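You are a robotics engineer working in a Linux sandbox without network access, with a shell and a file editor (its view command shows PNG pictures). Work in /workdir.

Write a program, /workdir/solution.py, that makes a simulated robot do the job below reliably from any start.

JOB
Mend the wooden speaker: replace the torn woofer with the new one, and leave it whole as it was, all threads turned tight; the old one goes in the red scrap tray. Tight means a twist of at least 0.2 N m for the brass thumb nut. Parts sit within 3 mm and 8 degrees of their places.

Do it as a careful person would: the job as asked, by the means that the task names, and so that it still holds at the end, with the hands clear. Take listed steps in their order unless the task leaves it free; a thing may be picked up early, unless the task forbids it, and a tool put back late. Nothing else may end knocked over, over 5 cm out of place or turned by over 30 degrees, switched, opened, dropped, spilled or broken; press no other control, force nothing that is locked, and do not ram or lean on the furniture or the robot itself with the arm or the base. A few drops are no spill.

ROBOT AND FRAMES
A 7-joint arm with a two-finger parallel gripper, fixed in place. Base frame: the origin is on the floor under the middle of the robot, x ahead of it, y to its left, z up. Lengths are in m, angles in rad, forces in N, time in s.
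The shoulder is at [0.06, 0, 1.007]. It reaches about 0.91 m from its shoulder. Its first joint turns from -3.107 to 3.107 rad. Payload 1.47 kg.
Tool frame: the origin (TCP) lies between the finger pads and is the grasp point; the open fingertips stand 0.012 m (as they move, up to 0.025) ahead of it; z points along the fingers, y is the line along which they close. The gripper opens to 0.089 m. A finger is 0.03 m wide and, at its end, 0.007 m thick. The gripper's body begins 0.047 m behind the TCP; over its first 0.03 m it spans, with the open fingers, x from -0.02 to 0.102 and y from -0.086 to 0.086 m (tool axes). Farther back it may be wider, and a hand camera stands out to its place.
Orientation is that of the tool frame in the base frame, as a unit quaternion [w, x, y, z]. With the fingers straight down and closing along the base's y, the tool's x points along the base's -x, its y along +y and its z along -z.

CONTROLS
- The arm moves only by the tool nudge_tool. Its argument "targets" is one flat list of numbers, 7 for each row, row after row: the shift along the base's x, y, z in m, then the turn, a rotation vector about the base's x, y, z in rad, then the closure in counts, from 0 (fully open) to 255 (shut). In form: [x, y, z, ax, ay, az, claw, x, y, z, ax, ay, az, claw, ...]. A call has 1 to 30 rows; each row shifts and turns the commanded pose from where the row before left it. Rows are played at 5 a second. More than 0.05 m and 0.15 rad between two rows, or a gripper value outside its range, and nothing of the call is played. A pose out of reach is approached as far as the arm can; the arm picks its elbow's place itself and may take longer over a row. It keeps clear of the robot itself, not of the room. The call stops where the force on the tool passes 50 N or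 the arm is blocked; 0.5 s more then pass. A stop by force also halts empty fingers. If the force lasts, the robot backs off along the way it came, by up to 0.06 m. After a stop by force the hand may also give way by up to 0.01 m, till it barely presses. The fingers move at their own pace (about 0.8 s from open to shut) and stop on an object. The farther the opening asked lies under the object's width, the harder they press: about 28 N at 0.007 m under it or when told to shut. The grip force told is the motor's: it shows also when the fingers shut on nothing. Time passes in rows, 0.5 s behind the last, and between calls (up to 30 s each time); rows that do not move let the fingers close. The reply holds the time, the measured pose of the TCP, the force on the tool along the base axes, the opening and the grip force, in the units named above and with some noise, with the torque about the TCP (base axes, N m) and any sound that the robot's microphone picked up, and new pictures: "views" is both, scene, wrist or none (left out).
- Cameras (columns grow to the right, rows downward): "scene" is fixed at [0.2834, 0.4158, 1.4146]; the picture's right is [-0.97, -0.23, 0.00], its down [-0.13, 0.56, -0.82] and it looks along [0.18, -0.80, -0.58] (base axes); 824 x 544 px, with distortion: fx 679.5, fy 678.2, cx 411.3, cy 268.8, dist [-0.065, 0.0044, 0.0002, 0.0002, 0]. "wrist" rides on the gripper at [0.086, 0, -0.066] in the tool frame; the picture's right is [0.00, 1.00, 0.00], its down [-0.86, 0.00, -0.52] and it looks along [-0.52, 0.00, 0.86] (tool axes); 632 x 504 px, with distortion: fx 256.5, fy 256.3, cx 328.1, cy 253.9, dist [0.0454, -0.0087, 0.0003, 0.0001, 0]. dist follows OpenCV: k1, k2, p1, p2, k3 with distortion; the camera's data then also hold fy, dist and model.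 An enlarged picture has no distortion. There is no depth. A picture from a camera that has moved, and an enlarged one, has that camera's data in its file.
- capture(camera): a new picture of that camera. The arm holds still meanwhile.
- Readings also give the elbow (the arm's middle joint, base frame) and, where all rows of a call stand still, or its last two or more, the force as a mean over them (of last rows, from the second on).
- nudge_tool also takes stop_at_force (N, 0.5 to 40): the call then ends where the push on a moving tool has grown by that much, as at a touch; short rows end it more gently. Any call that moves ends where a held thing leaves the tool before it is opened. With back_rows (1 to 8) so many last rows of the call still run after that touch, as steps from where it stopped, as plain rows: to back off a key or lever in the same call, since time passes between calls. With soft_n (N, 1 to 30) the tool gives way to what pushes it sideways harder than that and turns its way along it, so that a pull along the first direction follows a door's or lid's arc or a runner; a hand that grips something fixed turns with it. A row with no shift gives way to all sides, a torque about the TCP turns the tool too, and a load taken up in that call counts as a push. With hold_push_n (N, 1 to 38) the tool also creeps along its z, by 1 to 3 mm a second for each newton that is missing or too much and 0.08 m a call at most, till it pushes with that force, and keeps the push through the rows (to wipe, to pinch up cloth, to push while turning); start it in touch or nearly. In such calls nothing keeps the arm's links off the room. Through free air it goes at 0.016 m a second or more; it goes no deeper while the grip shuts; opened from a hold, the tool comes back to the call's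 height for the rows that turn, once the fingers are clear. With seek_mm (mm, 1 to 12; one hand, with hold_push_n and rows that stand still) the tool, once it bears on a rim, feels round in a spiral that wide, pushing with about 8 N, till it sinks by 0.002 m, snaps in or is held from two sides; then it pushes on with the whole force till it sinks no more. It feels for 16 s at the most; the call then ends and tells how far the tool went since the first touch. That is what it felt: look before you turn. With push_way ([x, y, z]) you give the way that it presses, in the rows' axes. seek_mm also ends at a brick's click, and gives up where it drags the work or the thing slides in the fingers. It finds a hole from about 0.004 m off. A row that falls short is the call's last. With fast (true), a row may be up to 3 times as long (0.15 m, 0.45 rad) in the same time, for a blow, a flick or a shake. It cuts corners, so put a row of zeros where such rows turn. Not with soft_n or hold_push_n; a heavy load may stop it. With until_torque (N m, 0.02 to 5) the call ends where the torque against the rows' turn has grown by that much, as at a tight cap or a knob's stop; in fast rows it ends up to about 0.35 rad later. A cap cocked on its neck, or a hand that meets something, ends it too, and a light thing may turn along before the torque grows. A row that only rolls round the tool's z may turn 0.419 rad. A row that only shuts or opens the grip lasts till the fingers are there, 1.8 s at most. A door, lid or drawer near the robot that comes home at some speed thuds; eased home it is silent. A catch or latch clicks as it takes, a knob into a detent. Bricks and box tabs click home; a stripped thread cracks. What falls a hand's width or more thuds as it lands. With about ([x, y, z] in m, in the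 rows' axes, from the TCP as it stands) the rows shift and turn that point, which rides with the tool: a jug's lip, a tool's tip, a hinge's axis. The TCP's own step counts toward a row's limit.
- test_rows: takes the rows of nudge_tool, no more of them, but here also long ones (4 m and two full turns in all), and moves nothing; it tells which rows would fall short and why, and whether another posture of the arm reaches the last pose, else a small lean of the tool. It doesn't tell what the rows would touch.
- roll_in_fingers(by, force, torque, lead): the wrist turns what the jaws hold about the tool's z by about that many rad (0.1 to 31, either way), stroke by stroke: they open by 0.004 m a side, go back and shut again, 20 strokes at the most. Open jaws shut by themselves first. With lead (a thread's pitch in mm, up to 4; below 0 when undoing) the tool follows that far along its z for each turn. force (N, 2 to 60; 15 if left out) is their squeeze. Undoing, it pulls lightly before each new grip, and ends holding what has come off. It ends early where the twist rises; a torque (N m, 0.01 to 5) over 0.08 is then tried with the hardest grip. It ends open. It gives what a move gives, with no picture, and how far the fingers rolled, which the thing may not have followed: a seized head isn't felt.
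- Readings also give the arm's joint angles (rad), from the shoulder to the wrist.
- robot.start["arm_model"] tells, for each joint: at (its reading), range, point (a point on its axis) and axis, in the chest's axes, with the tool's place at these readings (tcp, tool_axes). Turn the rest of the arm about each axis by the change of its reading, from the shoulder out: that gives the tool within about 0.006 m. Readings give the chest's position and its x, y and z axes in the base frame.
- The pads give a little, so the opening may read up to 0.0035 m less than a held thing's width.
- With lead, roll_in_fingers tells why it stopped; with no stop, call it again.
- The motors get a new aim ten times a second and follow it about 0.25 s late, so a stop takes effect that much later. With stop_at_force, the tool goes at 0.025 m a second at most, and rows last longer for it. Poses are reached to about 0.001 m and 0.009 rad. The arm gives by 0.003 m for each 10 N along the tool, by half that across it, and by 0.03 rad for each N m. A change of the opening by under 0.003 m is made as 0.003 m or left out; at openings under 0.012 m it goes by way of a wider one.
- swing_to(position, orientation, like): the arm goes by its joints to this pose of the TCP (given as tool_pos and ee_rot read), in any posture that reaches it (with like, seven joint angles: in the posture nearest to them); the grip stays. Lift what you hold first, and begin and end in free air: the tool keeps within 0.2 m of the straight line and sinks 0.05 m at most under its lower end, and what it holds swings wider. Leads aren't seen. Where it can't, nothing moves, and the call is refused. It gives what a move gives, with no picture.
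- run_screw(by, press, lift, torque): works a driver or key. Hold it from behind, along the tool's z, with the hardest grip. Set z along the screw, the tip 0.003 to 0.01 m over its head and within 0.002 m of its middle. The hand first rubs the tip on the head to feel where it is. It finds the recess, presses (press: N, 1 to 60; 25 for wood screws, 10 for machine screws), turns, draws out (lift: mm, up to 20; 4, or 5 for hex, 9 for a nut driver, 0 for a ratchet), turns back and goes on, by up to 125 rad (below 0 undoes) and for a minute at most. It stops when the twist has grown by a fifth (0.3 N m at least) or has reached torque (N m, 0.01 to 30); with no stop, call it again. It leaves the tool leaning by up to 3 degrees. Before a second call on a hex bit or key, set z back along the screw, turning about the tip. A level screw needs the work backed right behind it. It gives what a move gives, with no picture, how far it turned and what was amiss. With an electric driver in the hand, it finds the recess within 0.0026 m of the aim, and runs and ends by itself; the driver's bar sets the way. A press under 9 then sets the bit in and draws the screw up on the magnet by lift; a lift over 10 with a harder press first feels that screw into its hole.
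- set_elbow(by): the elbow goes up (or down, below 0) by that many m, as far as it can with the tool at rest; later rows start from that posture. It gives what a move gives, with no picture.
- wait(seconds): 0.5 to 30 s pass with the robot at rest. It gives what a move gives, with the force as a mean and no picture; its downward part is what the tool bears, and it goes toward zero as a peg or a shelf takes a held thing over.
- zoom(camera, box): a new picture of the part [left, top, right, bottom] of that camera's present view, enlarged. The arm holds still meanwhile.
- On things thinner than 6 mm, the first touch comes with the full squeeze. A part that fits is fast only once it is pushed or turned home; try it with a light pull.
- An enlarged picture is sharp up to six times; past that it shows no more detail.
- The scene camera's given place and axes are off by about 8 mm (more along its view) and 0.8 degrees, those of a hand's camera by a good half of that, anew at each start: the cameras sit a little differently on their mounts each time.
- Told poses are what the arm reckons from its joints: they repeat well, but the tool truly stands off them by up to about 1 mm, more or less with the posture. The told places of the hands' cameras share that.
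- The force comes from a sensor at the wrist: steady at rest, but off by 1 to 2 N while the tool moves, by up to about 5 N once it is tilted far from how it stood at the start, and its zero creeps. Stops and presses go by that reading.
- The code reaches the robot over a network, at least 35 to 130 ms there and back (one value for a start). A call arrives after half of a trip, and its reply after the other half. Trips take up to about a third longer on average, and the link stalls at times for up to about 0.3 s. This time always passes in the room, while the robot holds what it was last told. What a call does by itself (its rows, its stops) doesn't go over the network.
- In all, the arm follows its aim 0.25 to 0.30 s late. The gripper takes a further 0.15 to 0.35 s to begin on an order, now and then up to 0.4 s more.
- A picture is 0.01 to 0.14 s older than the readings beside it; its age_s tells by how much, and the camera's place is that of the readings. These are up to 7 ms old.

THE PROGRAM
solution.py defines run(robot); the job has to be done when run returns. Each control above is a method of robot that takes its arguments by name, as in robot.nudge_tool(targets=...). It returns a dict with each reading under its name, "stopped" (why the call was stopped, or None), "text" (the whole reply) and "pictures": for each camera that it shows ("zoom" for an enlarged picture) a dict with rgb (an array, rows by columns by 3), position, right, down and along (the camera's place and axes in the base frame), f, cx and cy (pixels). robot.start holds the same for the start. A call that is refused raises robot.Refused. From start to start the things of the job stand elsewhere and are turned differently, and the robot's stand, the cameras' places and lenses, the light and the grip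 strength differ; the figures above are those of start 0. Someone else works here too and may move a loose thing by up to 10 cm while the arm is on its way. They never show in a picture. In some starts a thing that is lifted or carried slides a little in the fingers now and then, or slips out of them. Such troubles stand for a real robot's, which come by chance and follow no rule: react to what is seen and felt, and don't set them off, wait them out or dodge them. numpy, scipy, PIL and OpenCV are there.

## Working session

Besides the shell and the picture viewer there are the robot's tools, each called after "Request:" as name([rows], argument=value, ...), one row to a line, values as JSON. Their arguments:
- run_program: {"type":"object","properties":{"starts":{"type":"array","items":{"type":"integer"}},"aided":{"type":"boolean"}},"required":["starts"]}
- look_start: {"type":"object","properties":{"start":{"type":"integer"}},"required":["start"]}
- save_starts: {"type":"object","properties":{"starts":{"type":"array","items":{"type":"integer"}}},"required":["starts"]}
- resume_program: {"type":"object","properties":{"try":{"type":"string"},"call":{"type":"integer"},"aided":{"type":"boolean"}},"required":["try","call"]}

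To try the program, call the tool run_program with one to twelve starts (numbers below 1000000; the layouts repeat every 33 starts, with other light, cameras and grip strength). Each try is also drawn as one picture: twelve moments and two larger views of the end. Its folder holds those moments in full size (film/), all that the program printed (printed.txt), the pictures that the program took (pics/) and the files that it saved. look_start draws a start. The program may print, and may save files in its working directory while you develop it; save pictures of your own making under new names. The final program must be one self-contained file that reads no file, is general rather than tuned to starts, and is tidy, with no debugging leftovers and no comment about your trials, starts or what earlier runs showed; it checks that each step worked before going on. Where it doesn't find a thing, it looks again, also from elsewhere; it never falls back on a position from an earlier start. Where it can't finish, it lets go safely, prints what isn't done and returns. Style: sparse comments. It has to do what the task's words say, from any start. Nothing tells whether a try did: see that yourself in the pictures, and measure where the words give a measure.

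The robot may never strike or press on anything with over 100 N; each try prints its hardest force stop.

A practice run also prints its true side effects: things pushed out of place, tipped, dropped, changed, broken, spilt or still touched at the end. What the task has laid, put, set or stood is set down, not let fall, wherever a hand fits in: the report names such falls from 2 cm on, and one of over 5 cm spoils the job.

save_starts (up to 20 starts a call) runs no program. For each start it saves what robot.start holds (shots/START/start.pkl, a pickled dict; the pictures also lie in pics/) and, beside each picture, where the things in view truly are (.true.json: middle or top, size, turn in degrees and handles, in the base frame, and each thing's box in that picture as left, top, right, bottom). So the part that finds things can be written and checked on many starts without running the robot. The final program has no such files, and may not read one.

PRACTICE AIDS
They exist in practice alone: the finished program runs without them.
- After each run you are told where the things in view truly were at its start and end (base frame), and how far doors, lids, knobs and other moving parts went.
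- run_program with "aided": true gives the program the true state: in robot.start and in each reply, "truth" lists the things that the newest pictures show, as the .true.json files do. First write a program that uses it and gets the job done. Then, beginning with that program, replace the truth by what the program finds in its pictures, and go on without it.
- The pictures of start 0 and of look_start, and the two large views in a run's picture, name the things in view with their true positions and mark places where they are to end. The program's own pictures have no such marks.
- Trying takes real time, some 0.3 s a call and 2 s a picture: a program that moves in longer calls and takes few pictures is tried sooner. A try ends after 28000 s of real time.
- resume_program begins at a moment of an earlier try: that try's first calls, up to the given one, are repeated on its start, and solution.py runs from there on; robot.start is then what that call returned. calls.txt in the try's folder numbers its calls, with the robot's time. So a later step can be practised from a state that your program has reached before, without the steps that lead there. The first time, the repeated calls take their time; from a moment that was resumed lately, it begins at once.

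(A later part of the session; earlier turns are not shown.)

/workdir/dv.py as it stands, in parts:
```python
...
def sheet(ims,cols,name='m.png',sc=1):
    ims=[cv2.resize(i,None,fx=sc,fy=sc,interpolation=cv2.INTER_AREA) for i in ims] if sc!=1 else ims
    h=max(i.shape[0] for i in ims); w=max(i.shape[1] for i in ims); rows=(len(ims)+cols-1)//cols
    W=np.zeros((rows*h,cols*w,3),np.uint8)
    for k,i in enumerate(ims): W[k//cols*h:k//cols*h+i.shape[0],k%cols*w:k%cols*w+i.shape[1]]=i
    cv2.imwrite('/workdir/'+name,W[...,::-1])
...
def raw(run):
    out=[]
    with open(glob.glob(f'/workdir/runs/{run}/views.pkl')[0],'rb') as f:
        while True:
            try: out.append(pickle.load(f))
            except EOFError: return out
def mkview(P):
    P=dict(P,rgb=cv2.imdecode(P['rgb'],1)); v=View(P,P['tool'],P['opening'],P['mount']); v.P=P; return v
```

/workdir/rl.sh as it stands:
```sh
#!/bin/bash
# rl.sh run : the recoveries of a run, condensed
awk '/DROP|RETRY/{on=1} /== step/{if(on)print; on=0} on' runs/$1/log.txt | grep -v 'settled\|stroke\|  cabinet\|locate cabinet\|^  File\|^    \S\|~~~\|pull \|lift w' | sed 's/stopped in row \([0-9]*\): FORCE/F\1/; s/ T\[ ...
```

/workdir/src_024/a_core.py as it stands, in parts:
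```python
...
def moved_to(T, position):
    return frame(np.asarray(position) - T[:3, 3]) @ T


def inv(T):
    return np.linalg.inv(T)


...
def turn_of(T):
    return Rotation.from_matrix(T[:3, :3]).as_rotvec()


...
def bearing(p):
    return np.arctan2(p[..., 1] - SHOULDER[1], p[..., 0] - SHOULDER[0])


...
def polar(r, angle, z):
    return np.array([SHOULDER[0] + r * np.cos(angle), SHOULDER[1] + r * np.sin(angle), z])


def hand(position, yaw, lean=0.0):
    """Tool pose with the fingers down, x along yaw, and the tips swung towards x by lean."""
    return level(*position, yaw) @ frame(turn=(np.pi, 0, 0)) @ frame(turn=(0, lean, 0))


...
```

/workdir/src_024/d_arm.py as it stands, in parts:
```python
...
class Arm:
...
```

Request:
run_program(starts=[75,80,81,82,83,85,86,87,88,89,91,92], aided=true)

```text
start 75: the program ran to its end; ended at 1245 s after 632 calls; force stops 0; side effects: none; picture: runs/025_start75/film.png
truly, at the start (base frame, m): speaker cabinet middle [0.617, 0.042, 0.796], turned -44.0 degrees; woofer middle [0.861, 0.12, 0.774], turned 58.0 degrees; clamp ring middle [0.591, 0.068, 0.832], turned -44.0 degrees; brass thumb nut middle [0.543, 0.018, 0.845], turned -44.0 degrees; brass thumb nut middle [0.639, 0.117, 0.845], turned -44.0 degrees; red terminal cap middle [0.634, 0.0, 0.836], turned -44.0 degrees; black terminal cap middle [0.659, 0.026, 0.836], turned -44.0 degrees; wire guard middle [0.617, 0.042, 0.852], turned -44.0 degrees; torn woofer middle [0.603, 0.056, 0.806], turned -44.0 degrees; scrap tray top [0.64, 0.294, 0.744], turned -45.0 degrees
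truly, at the end (base frame, m): speaker cabinet middle [0.616, 0.042, 0.796], turned -44.0 degrees; woofer middle [0.602, 0.056, 0.806], turned -45.0 degrees; clamp ring middle [0.591, 0.068, 0.832], turned -44.0 degrees; brass thumb nut middle [0.542, 0.018, 0.845], turned -57.0 degrees; brass thumb nut middle [0.639, 0.117, 0.845], turned -53.0 degrees; red terminal cap middle [0.634, 0.0, 0.836], turned -29.0 degrees; black terminal cap middle [0.659, 0.026, 0.836], turned 130.0 degrees; wire guard middle [0.616, 0.042, 0.852], turned -44.0 degrees; torn woofer middle [0.64, 0.294, 0.778], turned -45.0 degrees; scrap tray top [0.64, 0.294, 0.744], turned -45.0 degrees; red scrap tray middle [0.64, 0.294, 0.755], turned -45.0 degrees
the hand was stopped on its way; trying again
the hand was stopped on its way; trying again
done

start 80: the program ran to its end; ended at 1133 s after 590 calls; force stops 0; side effects: none; picture: runs/025_start80/film.png
truly, at the start (base frame, m): speaker cabinet middle [0.61, 0.124, 0.796], turned -57.0 degrees; woofer middle [0.83, 0.24, 0.774], turned -16.0 degrees; clamp ring middle [0.591, 0.154, 0.832], turned -57.0 degrees; brass thumb nut middle [0.533, 0.117, 0.845], turned -57.0 degrees; brass thumb nut middle [0.649, 0.192, 0.845], turned -57.0 degrees; red terminal cap middle [0.618, 0.079, 0.836], turned -57.0 degrees; black terminal cap middle [0.648, 0.098, 0.836], turned -57.0 degrees; wire guard middle [0.61, 0.124, 0.852], turned -57.0 degrees; torn woofer middle [0.6, 0.14, 0.806], turned -57.0 degrees; scrap tray top [0.569, 0.435, 0.744], turned -45.0 degrees; red scrap tray middle [0.569, 0.435, 0.755], turned -45.0 degrees
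truly, at the end (base frame, m): speaker cabinet middle [0.61, 0.124, 0.796], turned -57.0 degrees; woofer middle [0.599, 0.14, 0.806], turned -57.0 degrees; clamp ring middle [0.59, 0.153, 0.832], turned -57.0 degrees; brass thumb nut middle [0.532, 0.116, 0.845], turned 83.0 degrees; brass thumb nut middle [0.648, 0.192, 0.845], turned -26.0 degrees; red terminal cap middle [0.618, 0.079, 0.836], turned -69.0 degrees; black terminal cap middle [0.648, 0.098, 0.836], turned -16.0 degrees; wire guard middle [0.61, 0.124, 0.852], turned -57.0 degrees; torn woofer middle [0.57, 0.434, 0.778], turned -45.0 degrees; red scrap tray middle [0.569, 0.435, 0.755], turned -45.0 degrees
the new woofer is not where it was; trying again
done

start 81: the program ran to its end; ended at 1177 s after 627 calls; force stops 0; side effects: none; picture: runs/025_start81/film.png
truly, at the start (base frame, m): speaker cabinet middle [0.66, -0.021, 0.796], turned -38.0 degrees; woofer middle [0.842, 0.152, 0.774], turned -138.0 degrees; clamp ring middle [0.631, 0.001, 0.832], turned -38.0 degrees; brass thumb nut middle [0.589, -0.053, 0.845], turned -38.0 degrees; brass thumb nut middle [0.674, 0.056, 0.845], turned -38.0 degrees; red terminal cap middle [0.682, -0.061, 0.836], turned -38.0 degrees; black terminal cap middle [0.704, -0.033, 0.836], turned -38.0 degrees; wire guard middle [0.66, -0.021, 0.852], turned -38.0 degrees; torn woofer middle [0.644, -0.009, 0.806], turned -38.0 degrees; scrap tray top [0.64, 0.294, 0.744], turned -45.0 degrees
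truly, at the end (base frame, m): speaker cabinet middle [0.659, -0.021, 0.796], turned -38.0 degrees; woofer middle [0.644, -0.009, 0.806], turned -38.0 degrees; clamp ring middle [0.631, 0.001, 0.832], turned -38.0 degrees; brass thumb nut middle [0.588, -0.053, 0.845], turned -44.0 degrees; brass thumb nut middle [0.673, 0.056, 0.845], turned -27.0 degrees; red terminal cap middle [0.681, -0.061, 0.836], turned -109.0 degrees; black terminal cap middle [0.703, -0.032, 0.836], turned 70.0 degrees; wire guard middle [0.659, -0.021, 0.852], turned -38.0 degrees; torn woofer middle [0.64, 0.294, 0.778], turned -45.0 degrees; scrap tray top [0.64, 0.294, 0.744], turned -45.0 degrees; red scrap tray middle [0.64, 0.294, 0.755], turned -45.0 degrees
done

start 82: the program ran to its end; ended at 1148 s after 590 calls; force stops 0; side effects: none; picture: runs/025_start82/film.png
truly, at the start (base frame, m): speaker cabinet middle [0.706, -0.045, 0.796], turned -27.0 degrees; woofer middle [0.802, 0.131, 0.774], turned 133.0 degrees; clamp ring middle [0.674, -0.029, 0.832], turned -27.0 degrees; brass thumb nut middle [0.643, -0.091, 0.845], turned -27.0 degrees; brass thumb nut middle [0.705, 0.033, 0.845], turned -27.0 degrees; red terminal cap middle [0.736, -0.08, 0.836], turned -27.0 degrees; black terminal cap middle [0.752, -0.048, 0.836], turned -27.0 degrees; wire guard middle [0.706, -0.045, 0.852], turned -27.0 degrees; torn woofer middle [0.689, -0.036, 0.806], turned -27.0 degrees; scrap tray top [0.64, 0.294, 0.744], turned -45.0 degrees; red scrap tray middle [0.64, 0.294, 0.755], turned -45.0 degrees
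truly, at the end (base frame, m): speaker cabinet middle [0.706, -0.045, 0.796], turned -27.0 degrees; woofer middle [0.689, -0.037, 0.806], turned -27.0 degrees; clamp ring middle [0.674, -0.029, 0.832], turned -27.0 degrees; brass thumb nut middle [0.643, -0.091, 0.845], turned -39.0 degrees; brass thumb nut middle [0.705, 0.032, 0.845], turned 151.0 degrees; red terminal cap middle [0.735, -0.081, 0.836], turned -57.0 degrees; black terminal cap middle [0.752, -0.048, 0.836], turned -102.0 degrees; wire guard middle [0.706, -0.045, 0.852], turned -27.0 degrees; torn woofer middle [0.64, 0.293, 0.778], turned -45.0 degrees; red scrap tray middle [0.64, 0.294, 0.755], turned -45.0 degrees; body sleeve middle [1.068, -0.177, 0.775], turned -45.0 degrees
done

start 83: the program ran to its end; ended at 38 s after 49 calls; force stops 0; side effects: none; picture: runs/025_start83/film.png
truly, at the start (base frame, m): speaker cabinet middle [0.461, 0.43, 0.796], turned -5.0 degrees; woofer middle [0.54, 0.638, 0.774], turned 126.0 degrees; clamp ring middle [0.425, 0.433, 0.832], turned -5.0 degrees; brass thumb nut middle [0.419, 0.364, 0.845], turned -5.0 degrees; brass thumb nut middle [0.431, 0.501, 0.845], turned -5.0 degrees; red terminal cap middle [0.501, 0.408, 0.836], turned -5.0 degrees; black terminal cap middle [0.504, 0.444, 0.836], turned -5.0 degrees; wire guard middle [0.461, 0.43, 0.852], turned -5.0 degrees; torn woofer middle [0.441, 0.431, 0.806], turned -5.0 degrees; scrap tray top [0.195, 0.56, 0.744], turned 0.0 degrees; red scrap tray middle [0.195, 0.56, 0.755], turned 0.0 degrees
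truly, at the end (base frame, m): speaker cabinet middle [0.461, 0.43, 0.796], turned -5.0 degrees; woofer middle [0.54, 0.638, 0.774], turned 126.0 degrees; clamp ring middle [0.425, 0.433, 0.832], turned -5.0 degrees; brass thumb nut middle [0.419, 0.364, 0.845], turned -5.0 degrees; brass thumb nut middle [0.431, 0.501, 0.845], turned -5.0 degrees; red terminal cap middle [0.501, 0.408, 0.836], turned -5.0 degrees; black terminal cap middle [0.504, 0.444, 0.836], turned -5.0 degrees; wire guard middle [0.461, 0.43, 0.852], turned -5.0 degrees; torn woofer middle [0.441, 0.431, 0.806], turned -5.0 degrees; scrap tray top [0.195, 0.56, 0.744], turned 0.0 degrees
the hand was stopped on its way; trying again
the hand was stopped on its way; trying again
the hand was stopped on its way; trying again
the hand was stopped on its way; trying again
the hand was stopped on its way; trying again
the hand was stopped on its way; trying again
the hand was stopped on its way; trying again
the hand was stopped on its way; trying again
FAILED Unfinished('one step went wrong time after time')

start 85: the program ran to its end; ended at 1083 s after 550 calls; force stops 0; side effects: none; picture: runs/025_start85/film.png
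truly, at the start (base frame, m): speaker cabinet middle [0.681, -0.012, 0.796], turned -40.0 degrees; woofer middle [0.861, 0.093, 0.774], turned 77.0 degrees; clamp ring middle [0.653, 0.012, 0.832], turned -40.0 degrees; brass thumb nut middle [0.609, -0.041, 0.845], turned -40.0 degrees; brass thumb nut middle [0.698, 0.064, 0.845], turned -40.0 degrees; red terminal cap middle [0.702, -0.053, 0.836], turned -40.0 degrees; black terminal cap middle [0.725, -0.025, 0.836], turned -40.0 degrees; wire guard middle [0.681, -0.012, 0.852], turned -40.0 degrees; torn woofer middle [0.666, 0.001, 0.806], turned -40.0 degrees; scrap tray top [0.64, 0.294, 0.744], turned -45.0 degrees; red scrap tray middle [0.64, 0.294, 0.755], turned -45.0 degrees; blue channel board middle [0.38, 0.54, 0.756], turned -45.0 degrees
truly, at the end (base frame, m): speaker cabinet middle [0.681, -0.012, 0.796], turned -40.0 degrees; woofer middle [0.666, 0.0, 0.806], turned -40.0 degrees; clamp ring middle [0.654, 0.011, 0.832], turned -40.0 degrees; brass thumb nut middle [0.609, -0.042, 0.845], turned -79.0 degrees; brass thumb nut middle [0.698, 0.064, 0.845], turned -57.0 degrees; red terminal cap middle [0.701, -0.053, 0.836], turned 61.0 degrees; black terminal cap middle [0.724, -0.025, 0.836], turned 36.0 degrees; wire guard middle [0.681, -0.012, 0.852], turned -40.0 degrees; torn woofer middle [0.64, 0.293, 0.778], turned -45.0 degrees; scrap tray top [0.64, 0.294, 0.744], turned -45.0 degrees; red scrap tray middle [0.64, 0.294, 0.755], turned -45.0 degrees
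done

start 86: the program ran to its end; ended at 1128 s after 555 calls; force stops 0; side effects: none; picture: runs/025_start86/film.png
truly, at the start (base frame, m): speaker cabinet middle [0.656, 0.002, 0.796], turned -47.0 degrees; woofer middle [0.897, 0.071, 0.774], turned 171.0 degrees; clamp ring middle [0.632, 0.029, 0.832], turned -47.0 degrees; brass thumb nut middle [0.581, -0.018, 0.845], turned -47.0 degrees; brass thumb nut middle [0.682, 0.076, 0.845], turned -47.0 degrees; red terminal cap middle [0.672, -0.041, 0.836], turned -47.0 degrees; black terminal cap middle [0.698, -0.016, 0.836], turned -47.0 degrees; wire guard middle [0.656, 0.002, 0.852], turned -47.0 degrees; torn woofer middle [0.643, 0.017, 0.806], turned -47.0 degrees; scrap tray top [0.64, 0.294, 0.744], turned -45.0 degrees
truly, at the end (base frame, m): speaker cabinet middle [0.656, 0.002, 0.796], turned -47.0 degrees; woofer middle [0.643, 0.016, 0.806], turned -47.0 degrees; clamp ring middle [0.632, 0.029, 0.832], turned -47.0 degrees; brass thumb nut middle [0.581, -0.019, 0.845], turned -66.0 degrees; brass thumb nut middle [0.682, 0.076, 0.845], turned 95.0 degrees; red terminal cap middle [0.672, -0.041, 0.836], turned 25.0 degrees; black terminal cap middle [0.698, -0.016, 0.836], turned 118.0 degrees; wire guard middle [0.656, 0.002, 0.852], turned -47.0 degrees; torn woofer middle [0.64, 0.294, 0.778], turned -45.0 degrees; scrap tray top [0.64, 0.294, 0.744], turned -45.0 degrees; red scrap tray middle [0.64, 0.294, 0.755], turned -45.0 degrees
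done

start 87: the program ran to its end; ended at 1162 s after 572 calls; force stops 0; side effects: none; picture: runs/025_start87/film.png
truly, at the start (base frame, m): speaker cabinet middle [0.464, -0.331, 0.796], turned -103.0 degrees; woofer middle [0.54, -0.589, 0.774], turned -16.0 degrees; clamp ring middle [0.472, -0.295, 0.832], turned -103.0 degrees; brass thumb nut middle [0.404, -0.281, 0.845], turned -103.0 degrees; brass thumb nut middle [0.539, -0.311, 0.845], turned -103.0 degrees; red terminal cap middle [0.437, -0.368, 0.836], turned -103.0 degrees; black terminal cap middle [0.472, -0.376, 0.836], turned -103.0 degrees; wire guard middle [0.464, -0.331, 0.852], turned -103.0 degrees; torn woofer middle [0.468, -0.312, 0.806], turned -103.0 degrees; scrap tray top [0.56, -0.095, 0.744], turned -90.0 degrees; red scrap tray middle [0.56, -0.095, 0.755], turned -90.0 degrees; blue channel board middle [0.55, 0.263, 0.756], turned -90.0 degrees; green channel board middle [0.55, 0.327, 0.756], turned -90.0 degrees; needle meter middle [0.655, 0.27, 0.751], turned -90.0 degrees
truly, at the end (base frame, m): speaker cabinet middle [0.463, -0.33, 0.796], turned -103.0 degrees; woofer middle [0.468, -0.312, 0.806], turned -103.0 degrees; clamp ring middle [0.471, -0.296, 0.832], turned -103.0 degrees; brass thumb nut middle [0.404, -0.28, 0.845], turned -167.0 degrees; brass thumb nut middle [0.538, -0.31, 0.845], turned -97.0 degrees; red terminal cap middle [0.437, -0.367, 0.836], turned -114.0 degrees; black terminal cap middle [0.472, -0.375, 0.836], turned -97.0 degrees; wire guard middle [0.463, -0.33, 0.852], turned -103.0 degrees; torn woofer middle [0.56, -0.095, 0.778], turned -90.0 degrees; red scrap tray middle [0.56, -0.095, 0.755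], turned -90.0 degrees; speaker leaflet middle [0.808, -0.219, 0.873], turned -88.0 degrees
the new woofer is not where it was; trying again
done

start 88: the program ran to its end; ended at 1139 s after 592 calls; force stops 0; side effects: none; picture: runs/025_start88/film.png
truly, at the start (base frame, m): speaker cabinet middle [0.381, 0.365, 0.796], turned 5.0 degrees; woofer middle [0.664, 0.513, 0.774], turned -114.0 degrees; clamp ring middle [0.345, 0.361, 0.832], turned 5.0 degrees; brass thumb nut middle [0.352, 0.292, 0.845], turned 5.0 degrees; brass thumb nut middle [0.339, 0.43, 0.845], turned 5.0 degrees; red terminal cap middle [0.425, 0.351, 0.836], turned 5.0 degrees; black terminal cap middle [0.421, 0.386, 0.836], turned 5.0 degrees; wire guard middle [0.381, 0.365, 0.852], turned 5.0 degrees; torn woofer middle [0.362, 0.363, 0.806], turned 5.0 degrees; scrap tray top [0.195, 0.56, 0.744], turned 0.0 degrees; blue channel board middle [-0.163, 0.55, 0.756], turned 0.0 degrees; red scrap tray middle [0.195, 0.56, 0.755], turned 0.0 degrees; green channel board middle [-0.227, 0.55, 0.756], turned 0.0 degrees; needle meter middle [-0.17, 0.655, 0.751], turned 0.0 degrees
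truly, at the end (base frame, m): speaker cabinet middle [0.381, 0.364, 0.796], turned 5.0 degrees; woofer middle [0.362, 0.363, 0.806], turned 5.0 degrees; clamp ring middle [0.345, 0.361, 0.832], turned 5.0 degrees; brass thumb nut middle [0.352, 0.292, 0.845], turned 50.0 degrees; brass thumb nut middle [0.338, 0.429, 0.845], turned -111.0 degrees; red terminal cap middle [0.424, 0.35, 0.836], turned 50.0 degrees; black terminal cap middle [0.421, 0.386, 0.836], turned 11.0 degrees; wire guard middle [0.381, 0.364, 0.852], turned 5.0 degrees; torn woofer middle [0.196, 0.561, 0.778], turned 0.0 degrees; scrap tray top [0.195, 0.56, 0.744], turned 0.0 degrees; red scrap tray middle [0.195, 0.56, 0.755], turned 0.0 degrees
the new woofer did not come down where it should; trying again
the hand was stopped on its way; trying again
done

start 89: the program ran to its end; ended at 3388 s after 1751 calls; force stops 0; side effects: none; picture: runs/025_start89/film.png
truly, at the start (base frame, m): speaker cabinet middle [0.667, 0.038, 0.796], turned -56.0 degrees; woofer middle [0.906, -0.104, 0.774], turned 101.0 degrees; clamp ring middle [0.646, 0.068, 0.832], turned -56.0 degrees; brass thumb nut middle [0.589, 0.029, 0.845], turned -56.0 degrees; brass thumb nut middle [0.703, 0.107, 0.845], turned -56.0 degrees; red terminal cap middle [0.676, -0.006, 0.836], turned -56.0 degrees; black terminal cap middle [0.705, 0.014, 0.836], turned -56.0 degrees; wire guard middle [0.667, 0.038, 0.852], turned -56.0 degrees; torn woofer middle [0.656, 0.055, 0.806], turned -56.0 degrees; scrap tray top [0.675, 0.329, 0.744], turned -45.0 degrees
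truly, at the end (base frame, m): speaker cabinet middle [0.666, 0.039, 0.796], turned -55.0 degrees; woofer middle [0.655, 0.055, 0.806], turned -56.0 degrees; clamp ring middle [0.647, 0.068, 0.832], turned -56.0 degrees; brass thumb nut middle [0.589, 0.029, 0.845], turned -55.0 degrees; brass thumb nut middle [0.703, 0.107, 0.845], turned -2.0 degrees; red terminal cap middle [0.675, -0.006, 0.836], turned -56.0 degrees; black terminal cap middle [0.08, 0.817, 0.748], turned 82.0 degrees; wire guard middle [0.44, 0.431, 0.768], turned 40.0 degrees; torn woofer middle [0.676, 0.329, 0.778], turned -44.0 degrees; blue channel board middle [0.415, 0.575, 0.756], turned -45.0 degrees; needle meter middle [0.484, 0.654, 0.751], turned -45.0 degrees; green channel board middle [0.37, 0.62, 0.756], turned -45.0 degrees; yellow fader cap middle [0.434, 0.69, 0.746], turned -45.0 degrees; red scrap tray middle [0.675, 0.329, 0.755], turned -45.0 degrees
the hand was stopped on its way; trying again
the hand was stopped on its way; trying again
the hand was stopped on its way; trying again
the fingers met something over the black cap; trying again
the fingers met something over the black cap; trying again
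the fingers met something over the black cap; trying again
the fingers met something over the black cap; trying again
the fingers missed the black cap; trying again
the fingers met something over the black cap; trying again
FAILED Unfinished('one step went wrong time after time')

start 91: the program ran to its end; ended at 1126 s after 604 calls; force stops 0; side effects: none; picture: runs/025_start91/film.png
truly, at the start (base frame, m): speaker cabinet middle [0.645, 0.123, 0.796], turned -44.0 degrees; woofer middle [0.742, 0.317, 0.774], turned -115.0 degrees; clamp ring middle [0.619, 0.148, 0.832], turned -44.0 degrees; brass thumb nut middle [0.571, 0.099, 0.845], turned -44.0 degrees; brass thumb nut middle [0.668, 0.197, 0.845], turned -44.0 degrees; red terminal cap middle [0.662, 0.081, 0.836], turned -44.0 degrees; black terminal cap middle [0.688, 0.106, 0.836], turned -44.0 degrees; wire guard middle [0.645, 0.123, 0.852], turned -44.0 degrees; torn woofer middle [0.631, 0.137, 0.806], turned -44.0 degrees; scrap tray top [0.569, 0.435, 0.744], turned -45.0 degrees
truly, at the end (base frame, m): speaker cabinet middle [0.645, 0.123, 0.796], turned -44.0 degrees; woofer middle [0.631, 0.137, 0.806], turned -44.0 degrees; clamp ring middle [0.62, 0.148, 0.832], turned -45.0 degrees; brass thumb nut middle [0.571, 0.099, 0.845], turned -155.0 degrees; brass thumb nut middle [0.667, 0.197, 0.845], turned -56.0 degrees; red terminal cap middle [0.662, 0.08, 0.836], turned -86.0 degrees; black terminal cap middle [0.687, 0.106, 0.836], turned 1.0 degrees; wire guard middle [0.645, 0.123, 0.852], turned -44.0 degrees; torn woofer middle [0.569, 0.435, 0.778], turned -45.0 degrees; red scrap tray middle [0.569, 0.435, 0.755], turned -45.0 degrees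; body sleeve middle [0.997, -0.035, 0.775], turned -45.0 degrees
done

start 92: the program ran to its end; ended at 1299 s after 665 calls; force stops 0; side effects: none; picture: runs/025_start92/film.png
truly, at the start (base frame, m): speaker cabinet middle [0.645, 0.032, 0.796], turned -48.0 degrees; woofer middle [0.835, 0.171, 0.774], turned 133.0 degrees; clamp ring middle [0.621, 0.059, 0.832], turned -48.0 degrees; brass thumb nut middle [0.57, 0.014, 0.845], turned -48.0 degrees; brass thumb nut middle [0.673, 0.105, 0.845], turned -48.0 degrees; red terminal cap middle [0.66, -0.011, 0.836], turned -48.0 degrees; black terminal cap middle [0.687, 0.013, 0.836], turned -48.0 degrees; wire guard middle [0.645, 0.032, 0.852], turned -48.0 degrees; torn woofer middle [0.632, 0.047, 0.806], turned -48.0 degrees; scrap tray top [0.605, 0.329, 0.744], turned -45.0 degrees
truly, at the end (base frame, m): speaker cabinet middle [0.645, 0.032, 0.796], turned -48.0 degrees; woofer middle [0.632, 0.047, 0.806], turned -48.0 degrees; clamp ring middle [0.621, 0.059, 0.832], turned -48.0 degrees; brass thumb nut middle [0.569, 0.013, 0.845], turned -67.0 degrees; brass thumb nut middle [0.672, 0.105, 0.845], turned 25.0 degrees; red terminal cap middle [0.659, -0.011, 0.836], turned -105.0 degrees; black terminal cap middle [0.686, 0.013, 0.836], turned -120.0 degrees; wire guard middle [0.645, 0.032, 0.852], turned -48.0 degrees; torn woofer middle [0.605, 0.329, 0.778], turned -45.0 degrees; scrap tray top [0.605, 0.329, 0.744], turned -45.0 degrees; red scrap tray middle [0.605, 0.329, 0.755], turned -45.0 degrees
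the red cap is not where it was; trying again
the fingers met something over the red cap; trying again
done
```

```bash
cd /workdir; head -12 runs/025_start83/log.txt | cut -c1-330; head -8 runs/025_start83/calls.txt | cut -c1-200; echo; W=135 ./rl.sh 025_start88; W=135 ./rl.sh 025_start92 | grep -v 'hold\|last look'; grep -B3 'red cap is not where' runs/025_start92/log.txt | cut -c1-170
```

```text
   0     0 == step 0 survey cabinet
   4     8    off course [-4.15 63.97 -4.04 mm | -5.9 -0.0 6.5 deg] [ 2.41 -0.69 -0.33  2.59 -0.46  0.52  0.34]
   6    10 RETRY the hand was stopped on its way w0.0888 F[ 0.2  0.  -0.9] T[0.08 0.07 0.02] j7 0.34 
  10    13    off course [29.39 64.09 -41.27 mm | -5.9 -0.0 6.5 deg] [ 2.49 -0.72 -0.34  2.46 -0.46  0.68  0.34]
  12    14 RETRY the hand was stopped on its way w0.0888 F[ 0.2  0.  -0.8] T[0.07 0.06 0.02] j7 0.34 
  16    17    off course [61.35 62.89 -77.87 mm | -5.6 0.0 6.2 deg] [ 2.58 -0.72 -0.36  2.31 -0.47  0.83  0.34]
  18    18 RETRY the hand was stopped on its way w0.0888 F[ 0.1  0.1 -0.7] T[0.07 0.05 0.02] j7 0.35 
  22    21    off course [94.23 63.29 -115.81 mm | -5.6 0.0 6.2 deg] [ 2.67 -0.7  -0.38  2.14 -0.47  0.97  0.35]
  24    22 RETRY the hand was stopped on its way w0.0888 F[ 0.1 -0.2 -0.7] T[0.09 0.04 0.01] j7 0.32 out of reach, approached as far as the arm can: row 2 (row 2: the arm would meet the robot's body; short by 0.008 m and 0.0 rad)
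  28    25    off course [111.00 63.20 -134.09 mm | -5.6 0.0 6.2 deg] [ 2.67 -0.67 -0.37  2.06 -0.44  1.03  0.32]
  30    26 RETRY the hand was stopped on its way w0.0888 F[ 0.2 -0.3 -0.7] T[0.09 0.04 0.01] j7 0.32 out of reach, approached as far as the arm can: row 1 (row 1: the arm would meet the robot's body; short by 0.017 m and 0.0 rad)
  34    29    off course [111.00 63.20 -134.09 mm | -5.6 0.0 6.2 deg] [ 2.67 -0.67 -0.37  2.06 -0.44  1.03  0.32]
1 0.8 s nudge_tool
2 3.1 s swing_to
3 7.5 s nudge_tool
4 8.4 s set_elbow
5 9.7 s nudge_tool
6 10.5 s nudge_tool
7 11.8 s nudge_tool
8 12.7 s set_elbow

 250 503 RETRY the new woofer did not come down where it should w0.0220 F[ 1.4 -0.2 -5.6] j7 1.54 
 251 507 aside new woofer (-0.4000 0.3750 0.7400 y0.0 t0.0) (-0.3955 0.3722 0.8142 y150.1 t22.9) -0.16
 253 510 off course [-164.35 132.18 -68.81 mm | -23.3 -0.0 55.9 deg] [ 2.75 -0.22 -0.56 2.42 -0.58 0.66 1.03]
 255 512 RETRY the hand was stopped on its way w0.0220 F[ 2. -0.4 -5.3] j7 0.95 
 256 515 aside new woofer (-0.0450 0.6450 0.7400 y-60.0 t0.0) (-0.0452 0.6397 0.8142 y90.1 t22.9) 0.16
 259 525 hold new woofer [0.01 -0.07 0.01 mm | -0.1 -0.0 -0.0 deg] 0.68 0.67 te [ 0.6 -0.52 0.32] tilt 0
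 261 530 lower 3.5 [-0.01 0.16 0.2 ] w0.0220 F[ 1.8 -0.6 -3.5] j7 0.03 F7
 275 549 locate new woofer (-0.0447 0.6450 0.7398 y-60.3 t0.0) 0.87 [0.15 0.21 -0.19 mm | 0.0 0.0 -0.3 deg] te [ 0.58 -0.64 -0.31] tilt
 279 554 last look new woofer [0.13 -0.22 -0.07 mm | 0.0 -0.0 0.2 deg] 0.77 te [ 0.65 -0.44 -0.43] tilt 0
 281 558 grasp new woofer [-0.41 -0.22 0.10 mm | 0.0 0.4 0.0 deg] 0.0 w0.0220 F[ 0.4 -0.3 -0.2] j7 2.41 
 288 572 hold new woofer [-0.25 -0.04 0.05 mm | 0.2 0.1 -0.0 deg] 0.72 0.65 te [0.03 0.09 0.29] tilt 0
 291 579 lower 4 [ 0.64 -0.13 0.05] w0.0220 F[ 0.4 -0.5 -3.1] j7 0.48 F7
 292 580 lower 6 [ 0.74 -0.03 -0.05] w0.0220 F[ 0.8 0. -3.3] j7 0.48 F3
 295 583 inspect new woofer [0.46 0.19 -0.05 mm | 0.1 -0.0 0.1 deg] 0.69 0.69 0.6 te [-0.46 -0.25 -0.46] tilt 0
 295 583 == step 9 put_on clamp ring
 474 971 RETRY the red cap is not where it was w0.0216 F[-0.1 0.7 -0.5] j7 -0.45 
 486 985 examine red cap [71.04 22.52 74.9 ] (0.6677 0.2686 0.7616 y41.6 t87.9) 0.04 0.15 te [-18.65 -69.64 -12.93] tilt 0
 505 1022 try [65.5 21.5 74. ] 0.86
 514 1032 examine red cap [65.5 21.5 74.9] (0.6422 0.2066 0.7397 y113.0 t0.5) 1.0 0.76 te [-0.32 -0.57 -0.74] tilt 0
 523 1050 examine red cap [64.23 20.66 74.87] (0.6425 0.2067 0.7402 y114.2 t0.9) 1.0 0.75 te [-0.65 -0.63 -1.24] tilt 0
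 523 1050 sought 0.89
 523 1050 odd grip (0.6417 0.2123 0.7741 y102.4 t1.8) lean -0.04 left 0.00 w 0.0160 cost 1.1 [0.]
 527 1067 RETRY the fingers met something over the red cap w0.0283 F[-0.4 0.5 -0.8] j7 -1.30 
 539 1083 examine red cap [64.26 20.66 74.9 ] (0.6426 0.2065 0.7403 y-41.0 t0.7) 1.0 0.74 te [-0.75 -0.5 -1.34] tilt 0
 548 1099 examine red cap [64.27 20.65 74.93] (0.6422 0.2068 0.7406 y-127.6 t1.4) 1.0 0.74 te [-0.4 -0.92 -1.58] tilt 0
 548 1099 sought 0.66
 548 1099 odd grip (0.6393 0.2120 0.7744 y127.0 t2.4) lean -0.04 left 0.00 w 0.0160 cost 1.1 [0.]
 555 1119 grasp red cap [-0.01 -0.28 -0.12 mm | -0.2 0.2 -0.1 deg] 0.04 w0.0160 F[-0.6 0.6 -0.3] j7 -1.64 
 556 1122 aside red cap (0.7100 0.2100 0.7400 y-30.0 t0.0) (0.7115 0.2159 0.7739 y75.1 t2.2) -0.99
 562 1136 lower 3.5 [ 0.16 0.14 -0.68] w0.0160 F[-0.7 0.6 0.3] j7 -0.89 F7
 571 1150 locate red cap (0.7101 0.2115 0.7401 y0.0 t0.0) 0.75 [-0.64 1.37 0.05 mm | -0.0 0.0 30.0 deg] te [-0.13 -0.51 -1.05] tilt 0
 577 1162 grasp red cap [-0.04 -0.23 -0.00 mm | -0.3 -0.1 0.1 deg] 0.0 w0.0160 F[-0.6 0.5 -0.2] j7 -0.41 
 592 1181 lower 4 [ 0.35 -0.01 1.5 ] w0.0160 F[-0.5 0.7 0.2] j7 0.75 F5
 593 1184 ! nudge_tool stopped in row 11: the force on the tool changed by as much as was asked; the commanded pose now lies on the row
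 593 1184 lower 22 [-0.05 0.09 0.3 ] w0.0160 F[-1. 0.8 0.5] j7 0.75 heard: snap | F11
 596 1186 inspect red cap [-0.12 -0.07 0.27 mm | 0.0 0.0 0.0 deg] 0.57 0.62 0.3 te [-0.59 -0.23 -0.27] tilt 0
 596 1186 == step 16 put_on black cap
 469   962 locate red cap (0.7104 0.2252 0.7400 y0.0 t0.0) 0.78 [0.46 -0.10 0.03 mm | -0.0 0.0 -40.0 deg] true-est [-0.42 -0.22 -1.03] yaw 40.0 tilt 0
 473   971    settled 0.7 [0.15 0.07 -0.50 mm | -0.1 -0.0 -0.0 deg]
 474   971 last look red cap [-1.08 3.72 0.20 mm | -0.0 -0.0 0.0 deg] 0.1 true-est [-65.02 -21.09  -1.2 ] yaw -5.0 tilt 0
 474   971 RETRY the red cap is not where it was w0.0216 F[-0.1  0.7 -0.5] T[-0.13  0.01  0.03] j7 -0.45 
```

```bash
cd /workdir && W=150 ./rl.sh 025_start89 | grep -v 'none False\| try \|hold\|last look' | awk '!/examine/ || $0 ~ /te \[ ?-?[0-9]\.[0-9]* +-?[0-9]\./' | head -64
```

```text
 389 762 RETRY the hand was stopped on its way w0.0000 F[ 0.6 1.2 -0.2] j7 2.08 stopped in row 5: the held thing left the tool; the commanded pose is 
 403 786 examine nut [18.03 62.8 74.98] (0.1619 0.6200 0.7399 y72.0 t1.1) 1.0 0.67 te [ 0.2 -0.12 0.09] tilt 0
 412 801 examine nut [16.18 62.02 74.97] (0.1621 0.6205 0.7403 y-109.8 t0.7) 1.0 0.68 te [-0.06 -0.43 -0.28] tilt 0
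 412 801 sought 0.68
 412 801 odd grip (0.1644 0.6150 0.7705 y-63.9 t2.6) lean -0.04 left 0.00 w 0.0255 cost 0.9 [0.]
 416 821 grasp nut [-0.42 -0.07 0.15 mm | -0.2 0.1 0.0 deg] 0.05 w0.0259 F[ 1.1 1.1 -0.6] j7 2.39 
 417 824 aside nut (0.5850 0.2050 0.7400 y60.0 t0.0) (0.5811 0.2088 0.7701 y135.0 t2.3) -1.97
 423 843 lower 3.5 [ 0.59 -0.09 0.27] w0.0259 F[ 0.8 1.3 -0.1] j7 -1.90 F7
 432 860 locate nut (0.5859 0.2052 0.7394 y0.0 t0.0) 0.9 [0.63 -0.72 -0.64 mm | 0.0 0.0 -60.0 deg] te [ 0.07 -0.18 0.64] tilt 0
 439 873 grasp nut [-0.11 0.05 0.40 mm | -0.3 -0.2 -0.1 deg] 0.0 w0.0259 F[ 0.9 1.1 -0.5] j7 -1.93 
 452 888 lower 4 [-0.34 0.32 -0.2 ] w0.0259 F[ 0.9 0.7 -0.4] j7 -2.12 F5
 476 947 inspect nut [-0.16 0.15 0.42 mm | -0.0 -0.0 0.0 deg] 0.84 1.15 0.5 te [-0.42 -0.66 -0.42] tilt 0
 476 947 == step 12 tighten nut
 564 1129 RETRY the hand was stopped on its way w0.0000 F[ 0.5 1.3 -0.5] j7 0.95 heard: thud | stopped in row 10: the held thing left the tool; the co
 645 1268 examine black cap [-1. 57. 74.9] (-0.0326 0.5858 0.7481 y151.6 t89.9) -0.0 0.68 te [ 0.35 -0.03 -0.11] tilt 90
 654 1285 examine black cap [-3.69 57.79 74.81] (-0.0328 0.5856 0.7477 y151.0 t90.0) 0.0 0.55 te [0.66 0.18 0.28] tilt 90
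 654 1285 sought 0.68
 654 1285 odd grip (-0.0419 0.5692 0.7693 y-119.0 t12.1) lean 1.36 left 0.21 w 0.0160 cost 2.1 [0.]
 659 1307 grasp black cap [-0.52 0.31 0.25 mm | -0.2 -0.1 0.0 deg] 0.21 w0.0155 F[0.8 1.6 0. ] j7 -2.06 
 660 1310 aside black cap (0.2900 0.5050 0.7400 y130.0 t0.0) (0.3021 0.4905 0.7638 y130.0 t65.9) -1.16
 661 1312 ! nudge_tool stopped in row 10: the held thing left the tool; the commanded pose is now the measured one heard: thud
 661 1312 RETRY the hand was stopped on its way w0.0000 F[1.4 1.6 0.1] j7 -1.89 heard: thud | stopped in row 10: the held thing left the tool; the com
 711 1401 examine black cap [ 8.5 79. 74.9] (0.0897 0.8153 0.7491 y82.6 t87.9) -0.04 0.4 te [ 0.16 0.24 -0.77] tilt 90
 722 1419 examine black cap [ 8.08 81.66 74.88] (0.0900 0.8154 0.7485 y55.9 t89.9) -0.0 0.4 te [-0.11 0.22 -0.43] tilt 90
 722 1419 sought 0.53
 722 1419 odd grip (0.0787 0.8067 0.7685 y82.0 t27.0) lean 3.14 left 2.00 w 0.0200 cost 17.7 [4.85]
 729 1436 RETRY the fingers met something over the black cap w0.0320 F[0.4 1.7 0. ] j7 0.30 
 744 1463 examine black cap [ 8.11 81.66 74.9 ] (0.0896 0.8155 0.7478 y81.4 t89.8) 0.0 0.44 te [ 0.34 -0. 0.2 ] tilt 90
 755 1481 examine black cap [ 8.07 81.69 74.78] (0.0897 0.8154 0.7483 y-94.9 t88.2) -0.03 0.42 te [0.18 0.13 0.03] tilt 90
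 777 1528 sought 0.46
 777 1528 odd grip (0.0755 0.8061 0.7674 y173.8 t30.1) lean 1.66 left 0.51 w 0.0160 cost 22.2 [9.45]
 783 1546 RETRY the fingers met something over the black cap w0.0281 F[0.8 1.5 0.3] j7 -1.18 
 797 1572 examine black cap [ 8.08 81.67 74.9 ] (0.0897 0.8155 0.7480 y-98.0 t89.8) -0.0 0.47 te [0.18 0.12 0.06] tilt 90
 806 1588 examine black cap [ 8.08 81.67 74.79] (0.0898 0.8160 0.7469 y-97.6 t89.3) 0.01 0.45 te [ 0.09 -0.39 0.97] tilt 90
 837 1647 examine black cap [ 8. 81.5 74.9] (0.0898 0.8155 0.7477 y-97.4 t88.6) -0.02 0.43 te [ 0.11 -0.16 0.53] tilt 90
 847 1665 examine black cap [ 8.09 81.7 74.75] (0.0897 0.8154 0.7484 y82.1 t89.9) -0.0 0.43 te [ 0.16 0.19 -0.36] tilt 90
1041 2037 sought 0.42
1041 2037 odd grip (0.0787 0.8073 0.7671 y81.6 t27.0) lean 3.14 left 2.00 w 0.0200 cost 24.1 [6.55]
1045 2057 RETRY the fingers met something over the black cap w0.0320 F[ 0.7 1.6 -0.5] j7 0.25 
1059 2082 examine black cap [ 8.09 81.73 74.9 ] (0.0893 0.8160 0.7456 y-103.1 t88.9) -0.02 0.51 te [ 0.53 -0.56 2.57] tilt 90
1069 2100 examine black cap [ 8.05 81.74 74.54] (0.0898 0.8154 0.7484 y-105.8 t89.3) -0.01 0.42 te [ 0.08 0.22 -0.3 ] tilt 90
1102 2162 examine black cap [ 8. 81.5 74.9] (0.0897 0.8153 0.7486 y-97.8 t89.9) 0.0 0.42 te [ 0.19 0.37 -0.62] tilt 90
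1113 2181 examine black cap [ 8.08 81.65 74.86] (0.0898 0.8158 0.7467 y-96.6 t88.0) 0.04 0.42 te [ 0.15 -0.15 0.91] tilt 90
1153 2254 sought 0.45
1153 2254 odd grip (0.2589 0.8020 0.7710 y63.2 t52.2) lean 1.06 left 0.00 w 0.0160 cost 15.1 [6.55]
1161 2275 RETRY the fingers met something over the black cap w0.0284 F[ 0.8 1.8 -0.1] j7 1.13 J[ 1.59 1.18 -0.46 1.1 -0.62 0.15 1.13]
1219 2378 examine black cap [10.5 81. 74.9] (0.0898 0.8159 0.7472 y82.9 t90.0) 0.0 0.43 te [ 0.13 -0.12 0.75] tilt 90
1230 2397 examine black cap [ 8.09 81.7 74.73] (0.0895 0.8155 0.7480 y-114.2 t88.5) 0.03 0.39 te [ 0.42 0.08 -0.27] tilt 90
1241 2415 examine black cap [ 7. 81. 74.9] (0.0896 0.8158 0.7480 y82.3 t89.9) 0.0 0.43 te [ 0.32 -0.13 -0.05] tilt 90
1251 2434 examine black cap [ 8.07 81.7 74.8 ] (0.0897 0.8161 0.7467 y-99.7 t88.2) -0.03 0.43 te [ 0.15 -0.67 1.63] tilt 90
1406 2735 sought 0.43
1406 2735 odd grip (0.4751 0.5076 0.7970 y14.4 t62.1) lean -0.44 left 0.14 w 0.0160 cost 2.7 [0.]
1414 2757 grasp black cap [-0.37 -0.12 -0.34 mm | -0.0 -0.2 0.0 deg] 1.08 w0.0230 F[1.5 0.9 0. ] j7 0.42 J[ 1.06 0.85 -0.16 2.09 0.06 -0.86 0.42]
1414 2757 RETRY the fingers missed the black cap w0.0230 F[1.5 0.9 0. ] j7 0.42 J[ 1.06 0.85 -0.16 2.09 0.06 -0.86 0.42]
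1504 2917 examine black cap [10.5 79.5 74.9] (0.0893 0.8161 0.7460 y84.7 t88.5) 0.03 0.42 te [ 0.57 -0.37 1.7 ] tilt 90
1514 2935 examine black cap [ 8.04 81.72 74.63] (0.0897 0.8155 0.7481 y82.6 t89.8) -0.0 0.43 te [ 0.23 0.15 -0.08] tilt 90
1596 3089 examine black cap [ 7. 79. 74.9] (0.0898 0.8154 0.7483 y-98.6 t89.8) 0.0 0.43 te [ 0.06 0.08 -0.34] tilt 90
1606 3108 examine black cap [ 8.09 81.68 74.83] (0.0895 0.8157 0.7477 y82.3 t89.9) 0.0 0.46 te [ 0.38 -0.06 0.33] tilt 90
1616 3125 examine black cap [ 9.5 83. 74.9] (0.0895 0.8157 0.7469 y81.6 t89.7) 0.0 0.42 te [ 0.43 -0.07 1.03] tilt 90
1626 3144 examine black cap [ 8.06 81.69 74.7 ] (0.0895 0.8156 0.7488 y-97.4 t90.0) -0.0 0.41 te [ 0.42 0.09 -0.76] tilt 90
1745 3367 sought 0.37
1745 3367 odd grip (0.5090 0.5008 0.7937 y-53.5 t41.0) lean 3.14 left 2.00 w 0.0200 cost 8.1 [0.]
1750 3386 RETRY the fingers met something over the black cap w0.0324 F[ 1.3 1.6 -2.2] j7 1.30 
1750 3386 Traceback (most recent call last):
```

```bash
cd /workdir && grep -B7 -m1 'did not come down' runs/025_start88/log.txt | cut -c1-220; python - <<'E'
from dv import *
R=raw('025_start89'); ims=[mkview(min(R,key=lambda P:abs(P['call']-c))).rgb for c in (705,711,722)]
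import glob
f=sorted(glob.glob('runs/025_start83/film/*')); print(len(f),f[:3])
ims+= [cv2.resize(cv2.imread(f[k])[...,::-1],(632,504)) for k in (0,4,-1)]
sheet(ims,3,sc=.8)
E
```

```text
 238   468    settled 1.0 [-0.00 -0.48 0.08 mm | 0.2 -0.1 -0.1 deg]
 239   471    settled 1.0 [0.58 0.14 -0.86 mm | 0.2 -0.1 -0.1 deg]
 240   472 grasp new woofer [0.08 0.30 0.01 mm | 0.2 -0.1 -0.1 deg] 0.4 w0.0220 F[ 0.8  1.2 -2. ] T[-0.04 -0.04 -0.02] j7 0.11 
 241   474 lift w0.0220 F[ 0.5  0.7 -5.6] T[-0.03 -0.03 -0.03] j7 0.11 
 242   475 aside new woofer (-0.1100 0.3900 0.7400 y-80.0 t0.0) (-0.1118 0.3849 0.8145 y70.1 t22.9) 0.77
 247   495 hold new woofer [0.15 -0.02 0.29 mm | -0.1 0.0 0.0 deg] 0.68 0.59 true-est [ 0.43 -0.27 -0.39] yaw -0.3 tilt 0
 250   503 lower 3.5 [ 0.59  0.48 35.09] w0.0220 F[ 1.4 -0.2 -5.6] T[0.11 0.16 0.07] j7 1.54 
 250   503 RETRY the new woofer did not come down where it should w0.0220 F[ 1.4 -0.2 -5.6] T[0.11 0.16 0.07] j7 1.54 
12 ['runs/025_start83/film/00_0s.png', 'runs/025_start83/film/01_8s.png', 'runs/025_start83/film/02_8s.png']
```

View /workdir/m.png

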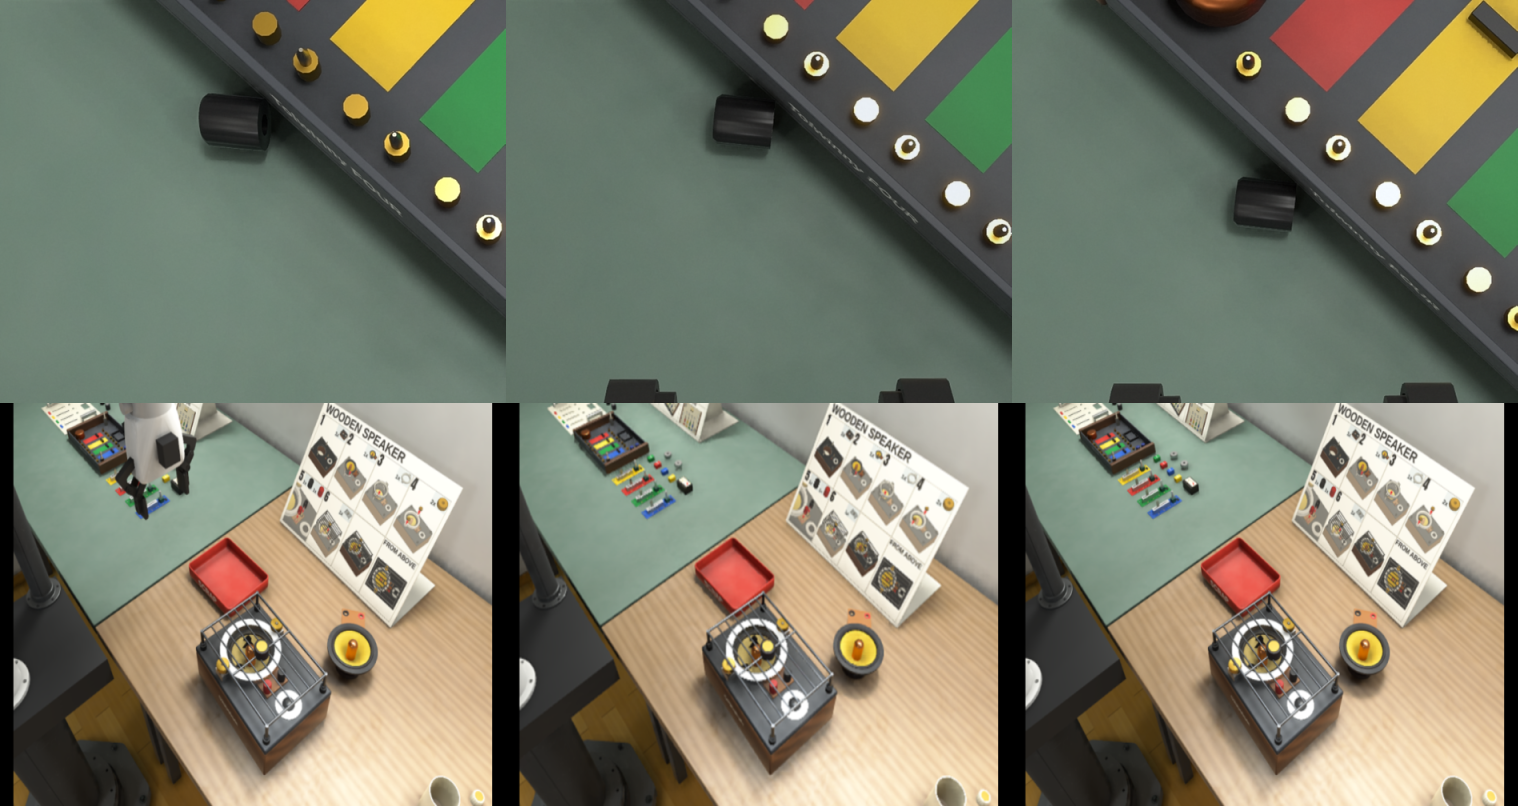

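```bash
cd /workdir && cat src/a_core.py src/d_arm.py > solution.py && cat >> solution.py <<'E'

log=lambda *a: None
diff=log
def run(robot):
    arm=Arm(robot); f=open('log.txt','w'); b0=bearing(arm.tool[:3,3])
    print('b0 %.2f'%b0, np.round(robot.start['pictures']['scene']['position'],2), file=f)
    first=True
    for r,z,lean in ((.38,.77,0),(.5,.77,0),(.65,.77,0),(.45,.81,.4),(.43,1.08,.72)):
        line=''
        for b in np.arange(-28,29,2)*.1:
            T=hand(polar(r,b,z),b,lean); poses=[hand(polar(.48,b0+(b-b0)*k/12,1.0),b0+(b-b0)*k/12) for k in range(13)]+[moved_to(T,(*T[:2,3],max(z,.92))),T]
            rows=[]; last=arm.tool
            for P in poses: rows+=[*(P[:3,3]-last[:3,3]),*turn_of(P@inv(last)),0]; last=P
            try:
                R=robot.test_rows(targets=[float(v) for v in rows]); t=R['text']
                bad='short' in t
                if first or (bad and b>1.5 and r==.5): print('%.1f'%b,list(R) if first else '',t[:400],file=f); first=False
                line+='x' if bad else '.'
            except robot.Refused as e: line+='R'; print(e,file=f)
        print(r,z,lean,line,file=f)
E
python -m py_compile solution.py
```

```text
(no output)
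```

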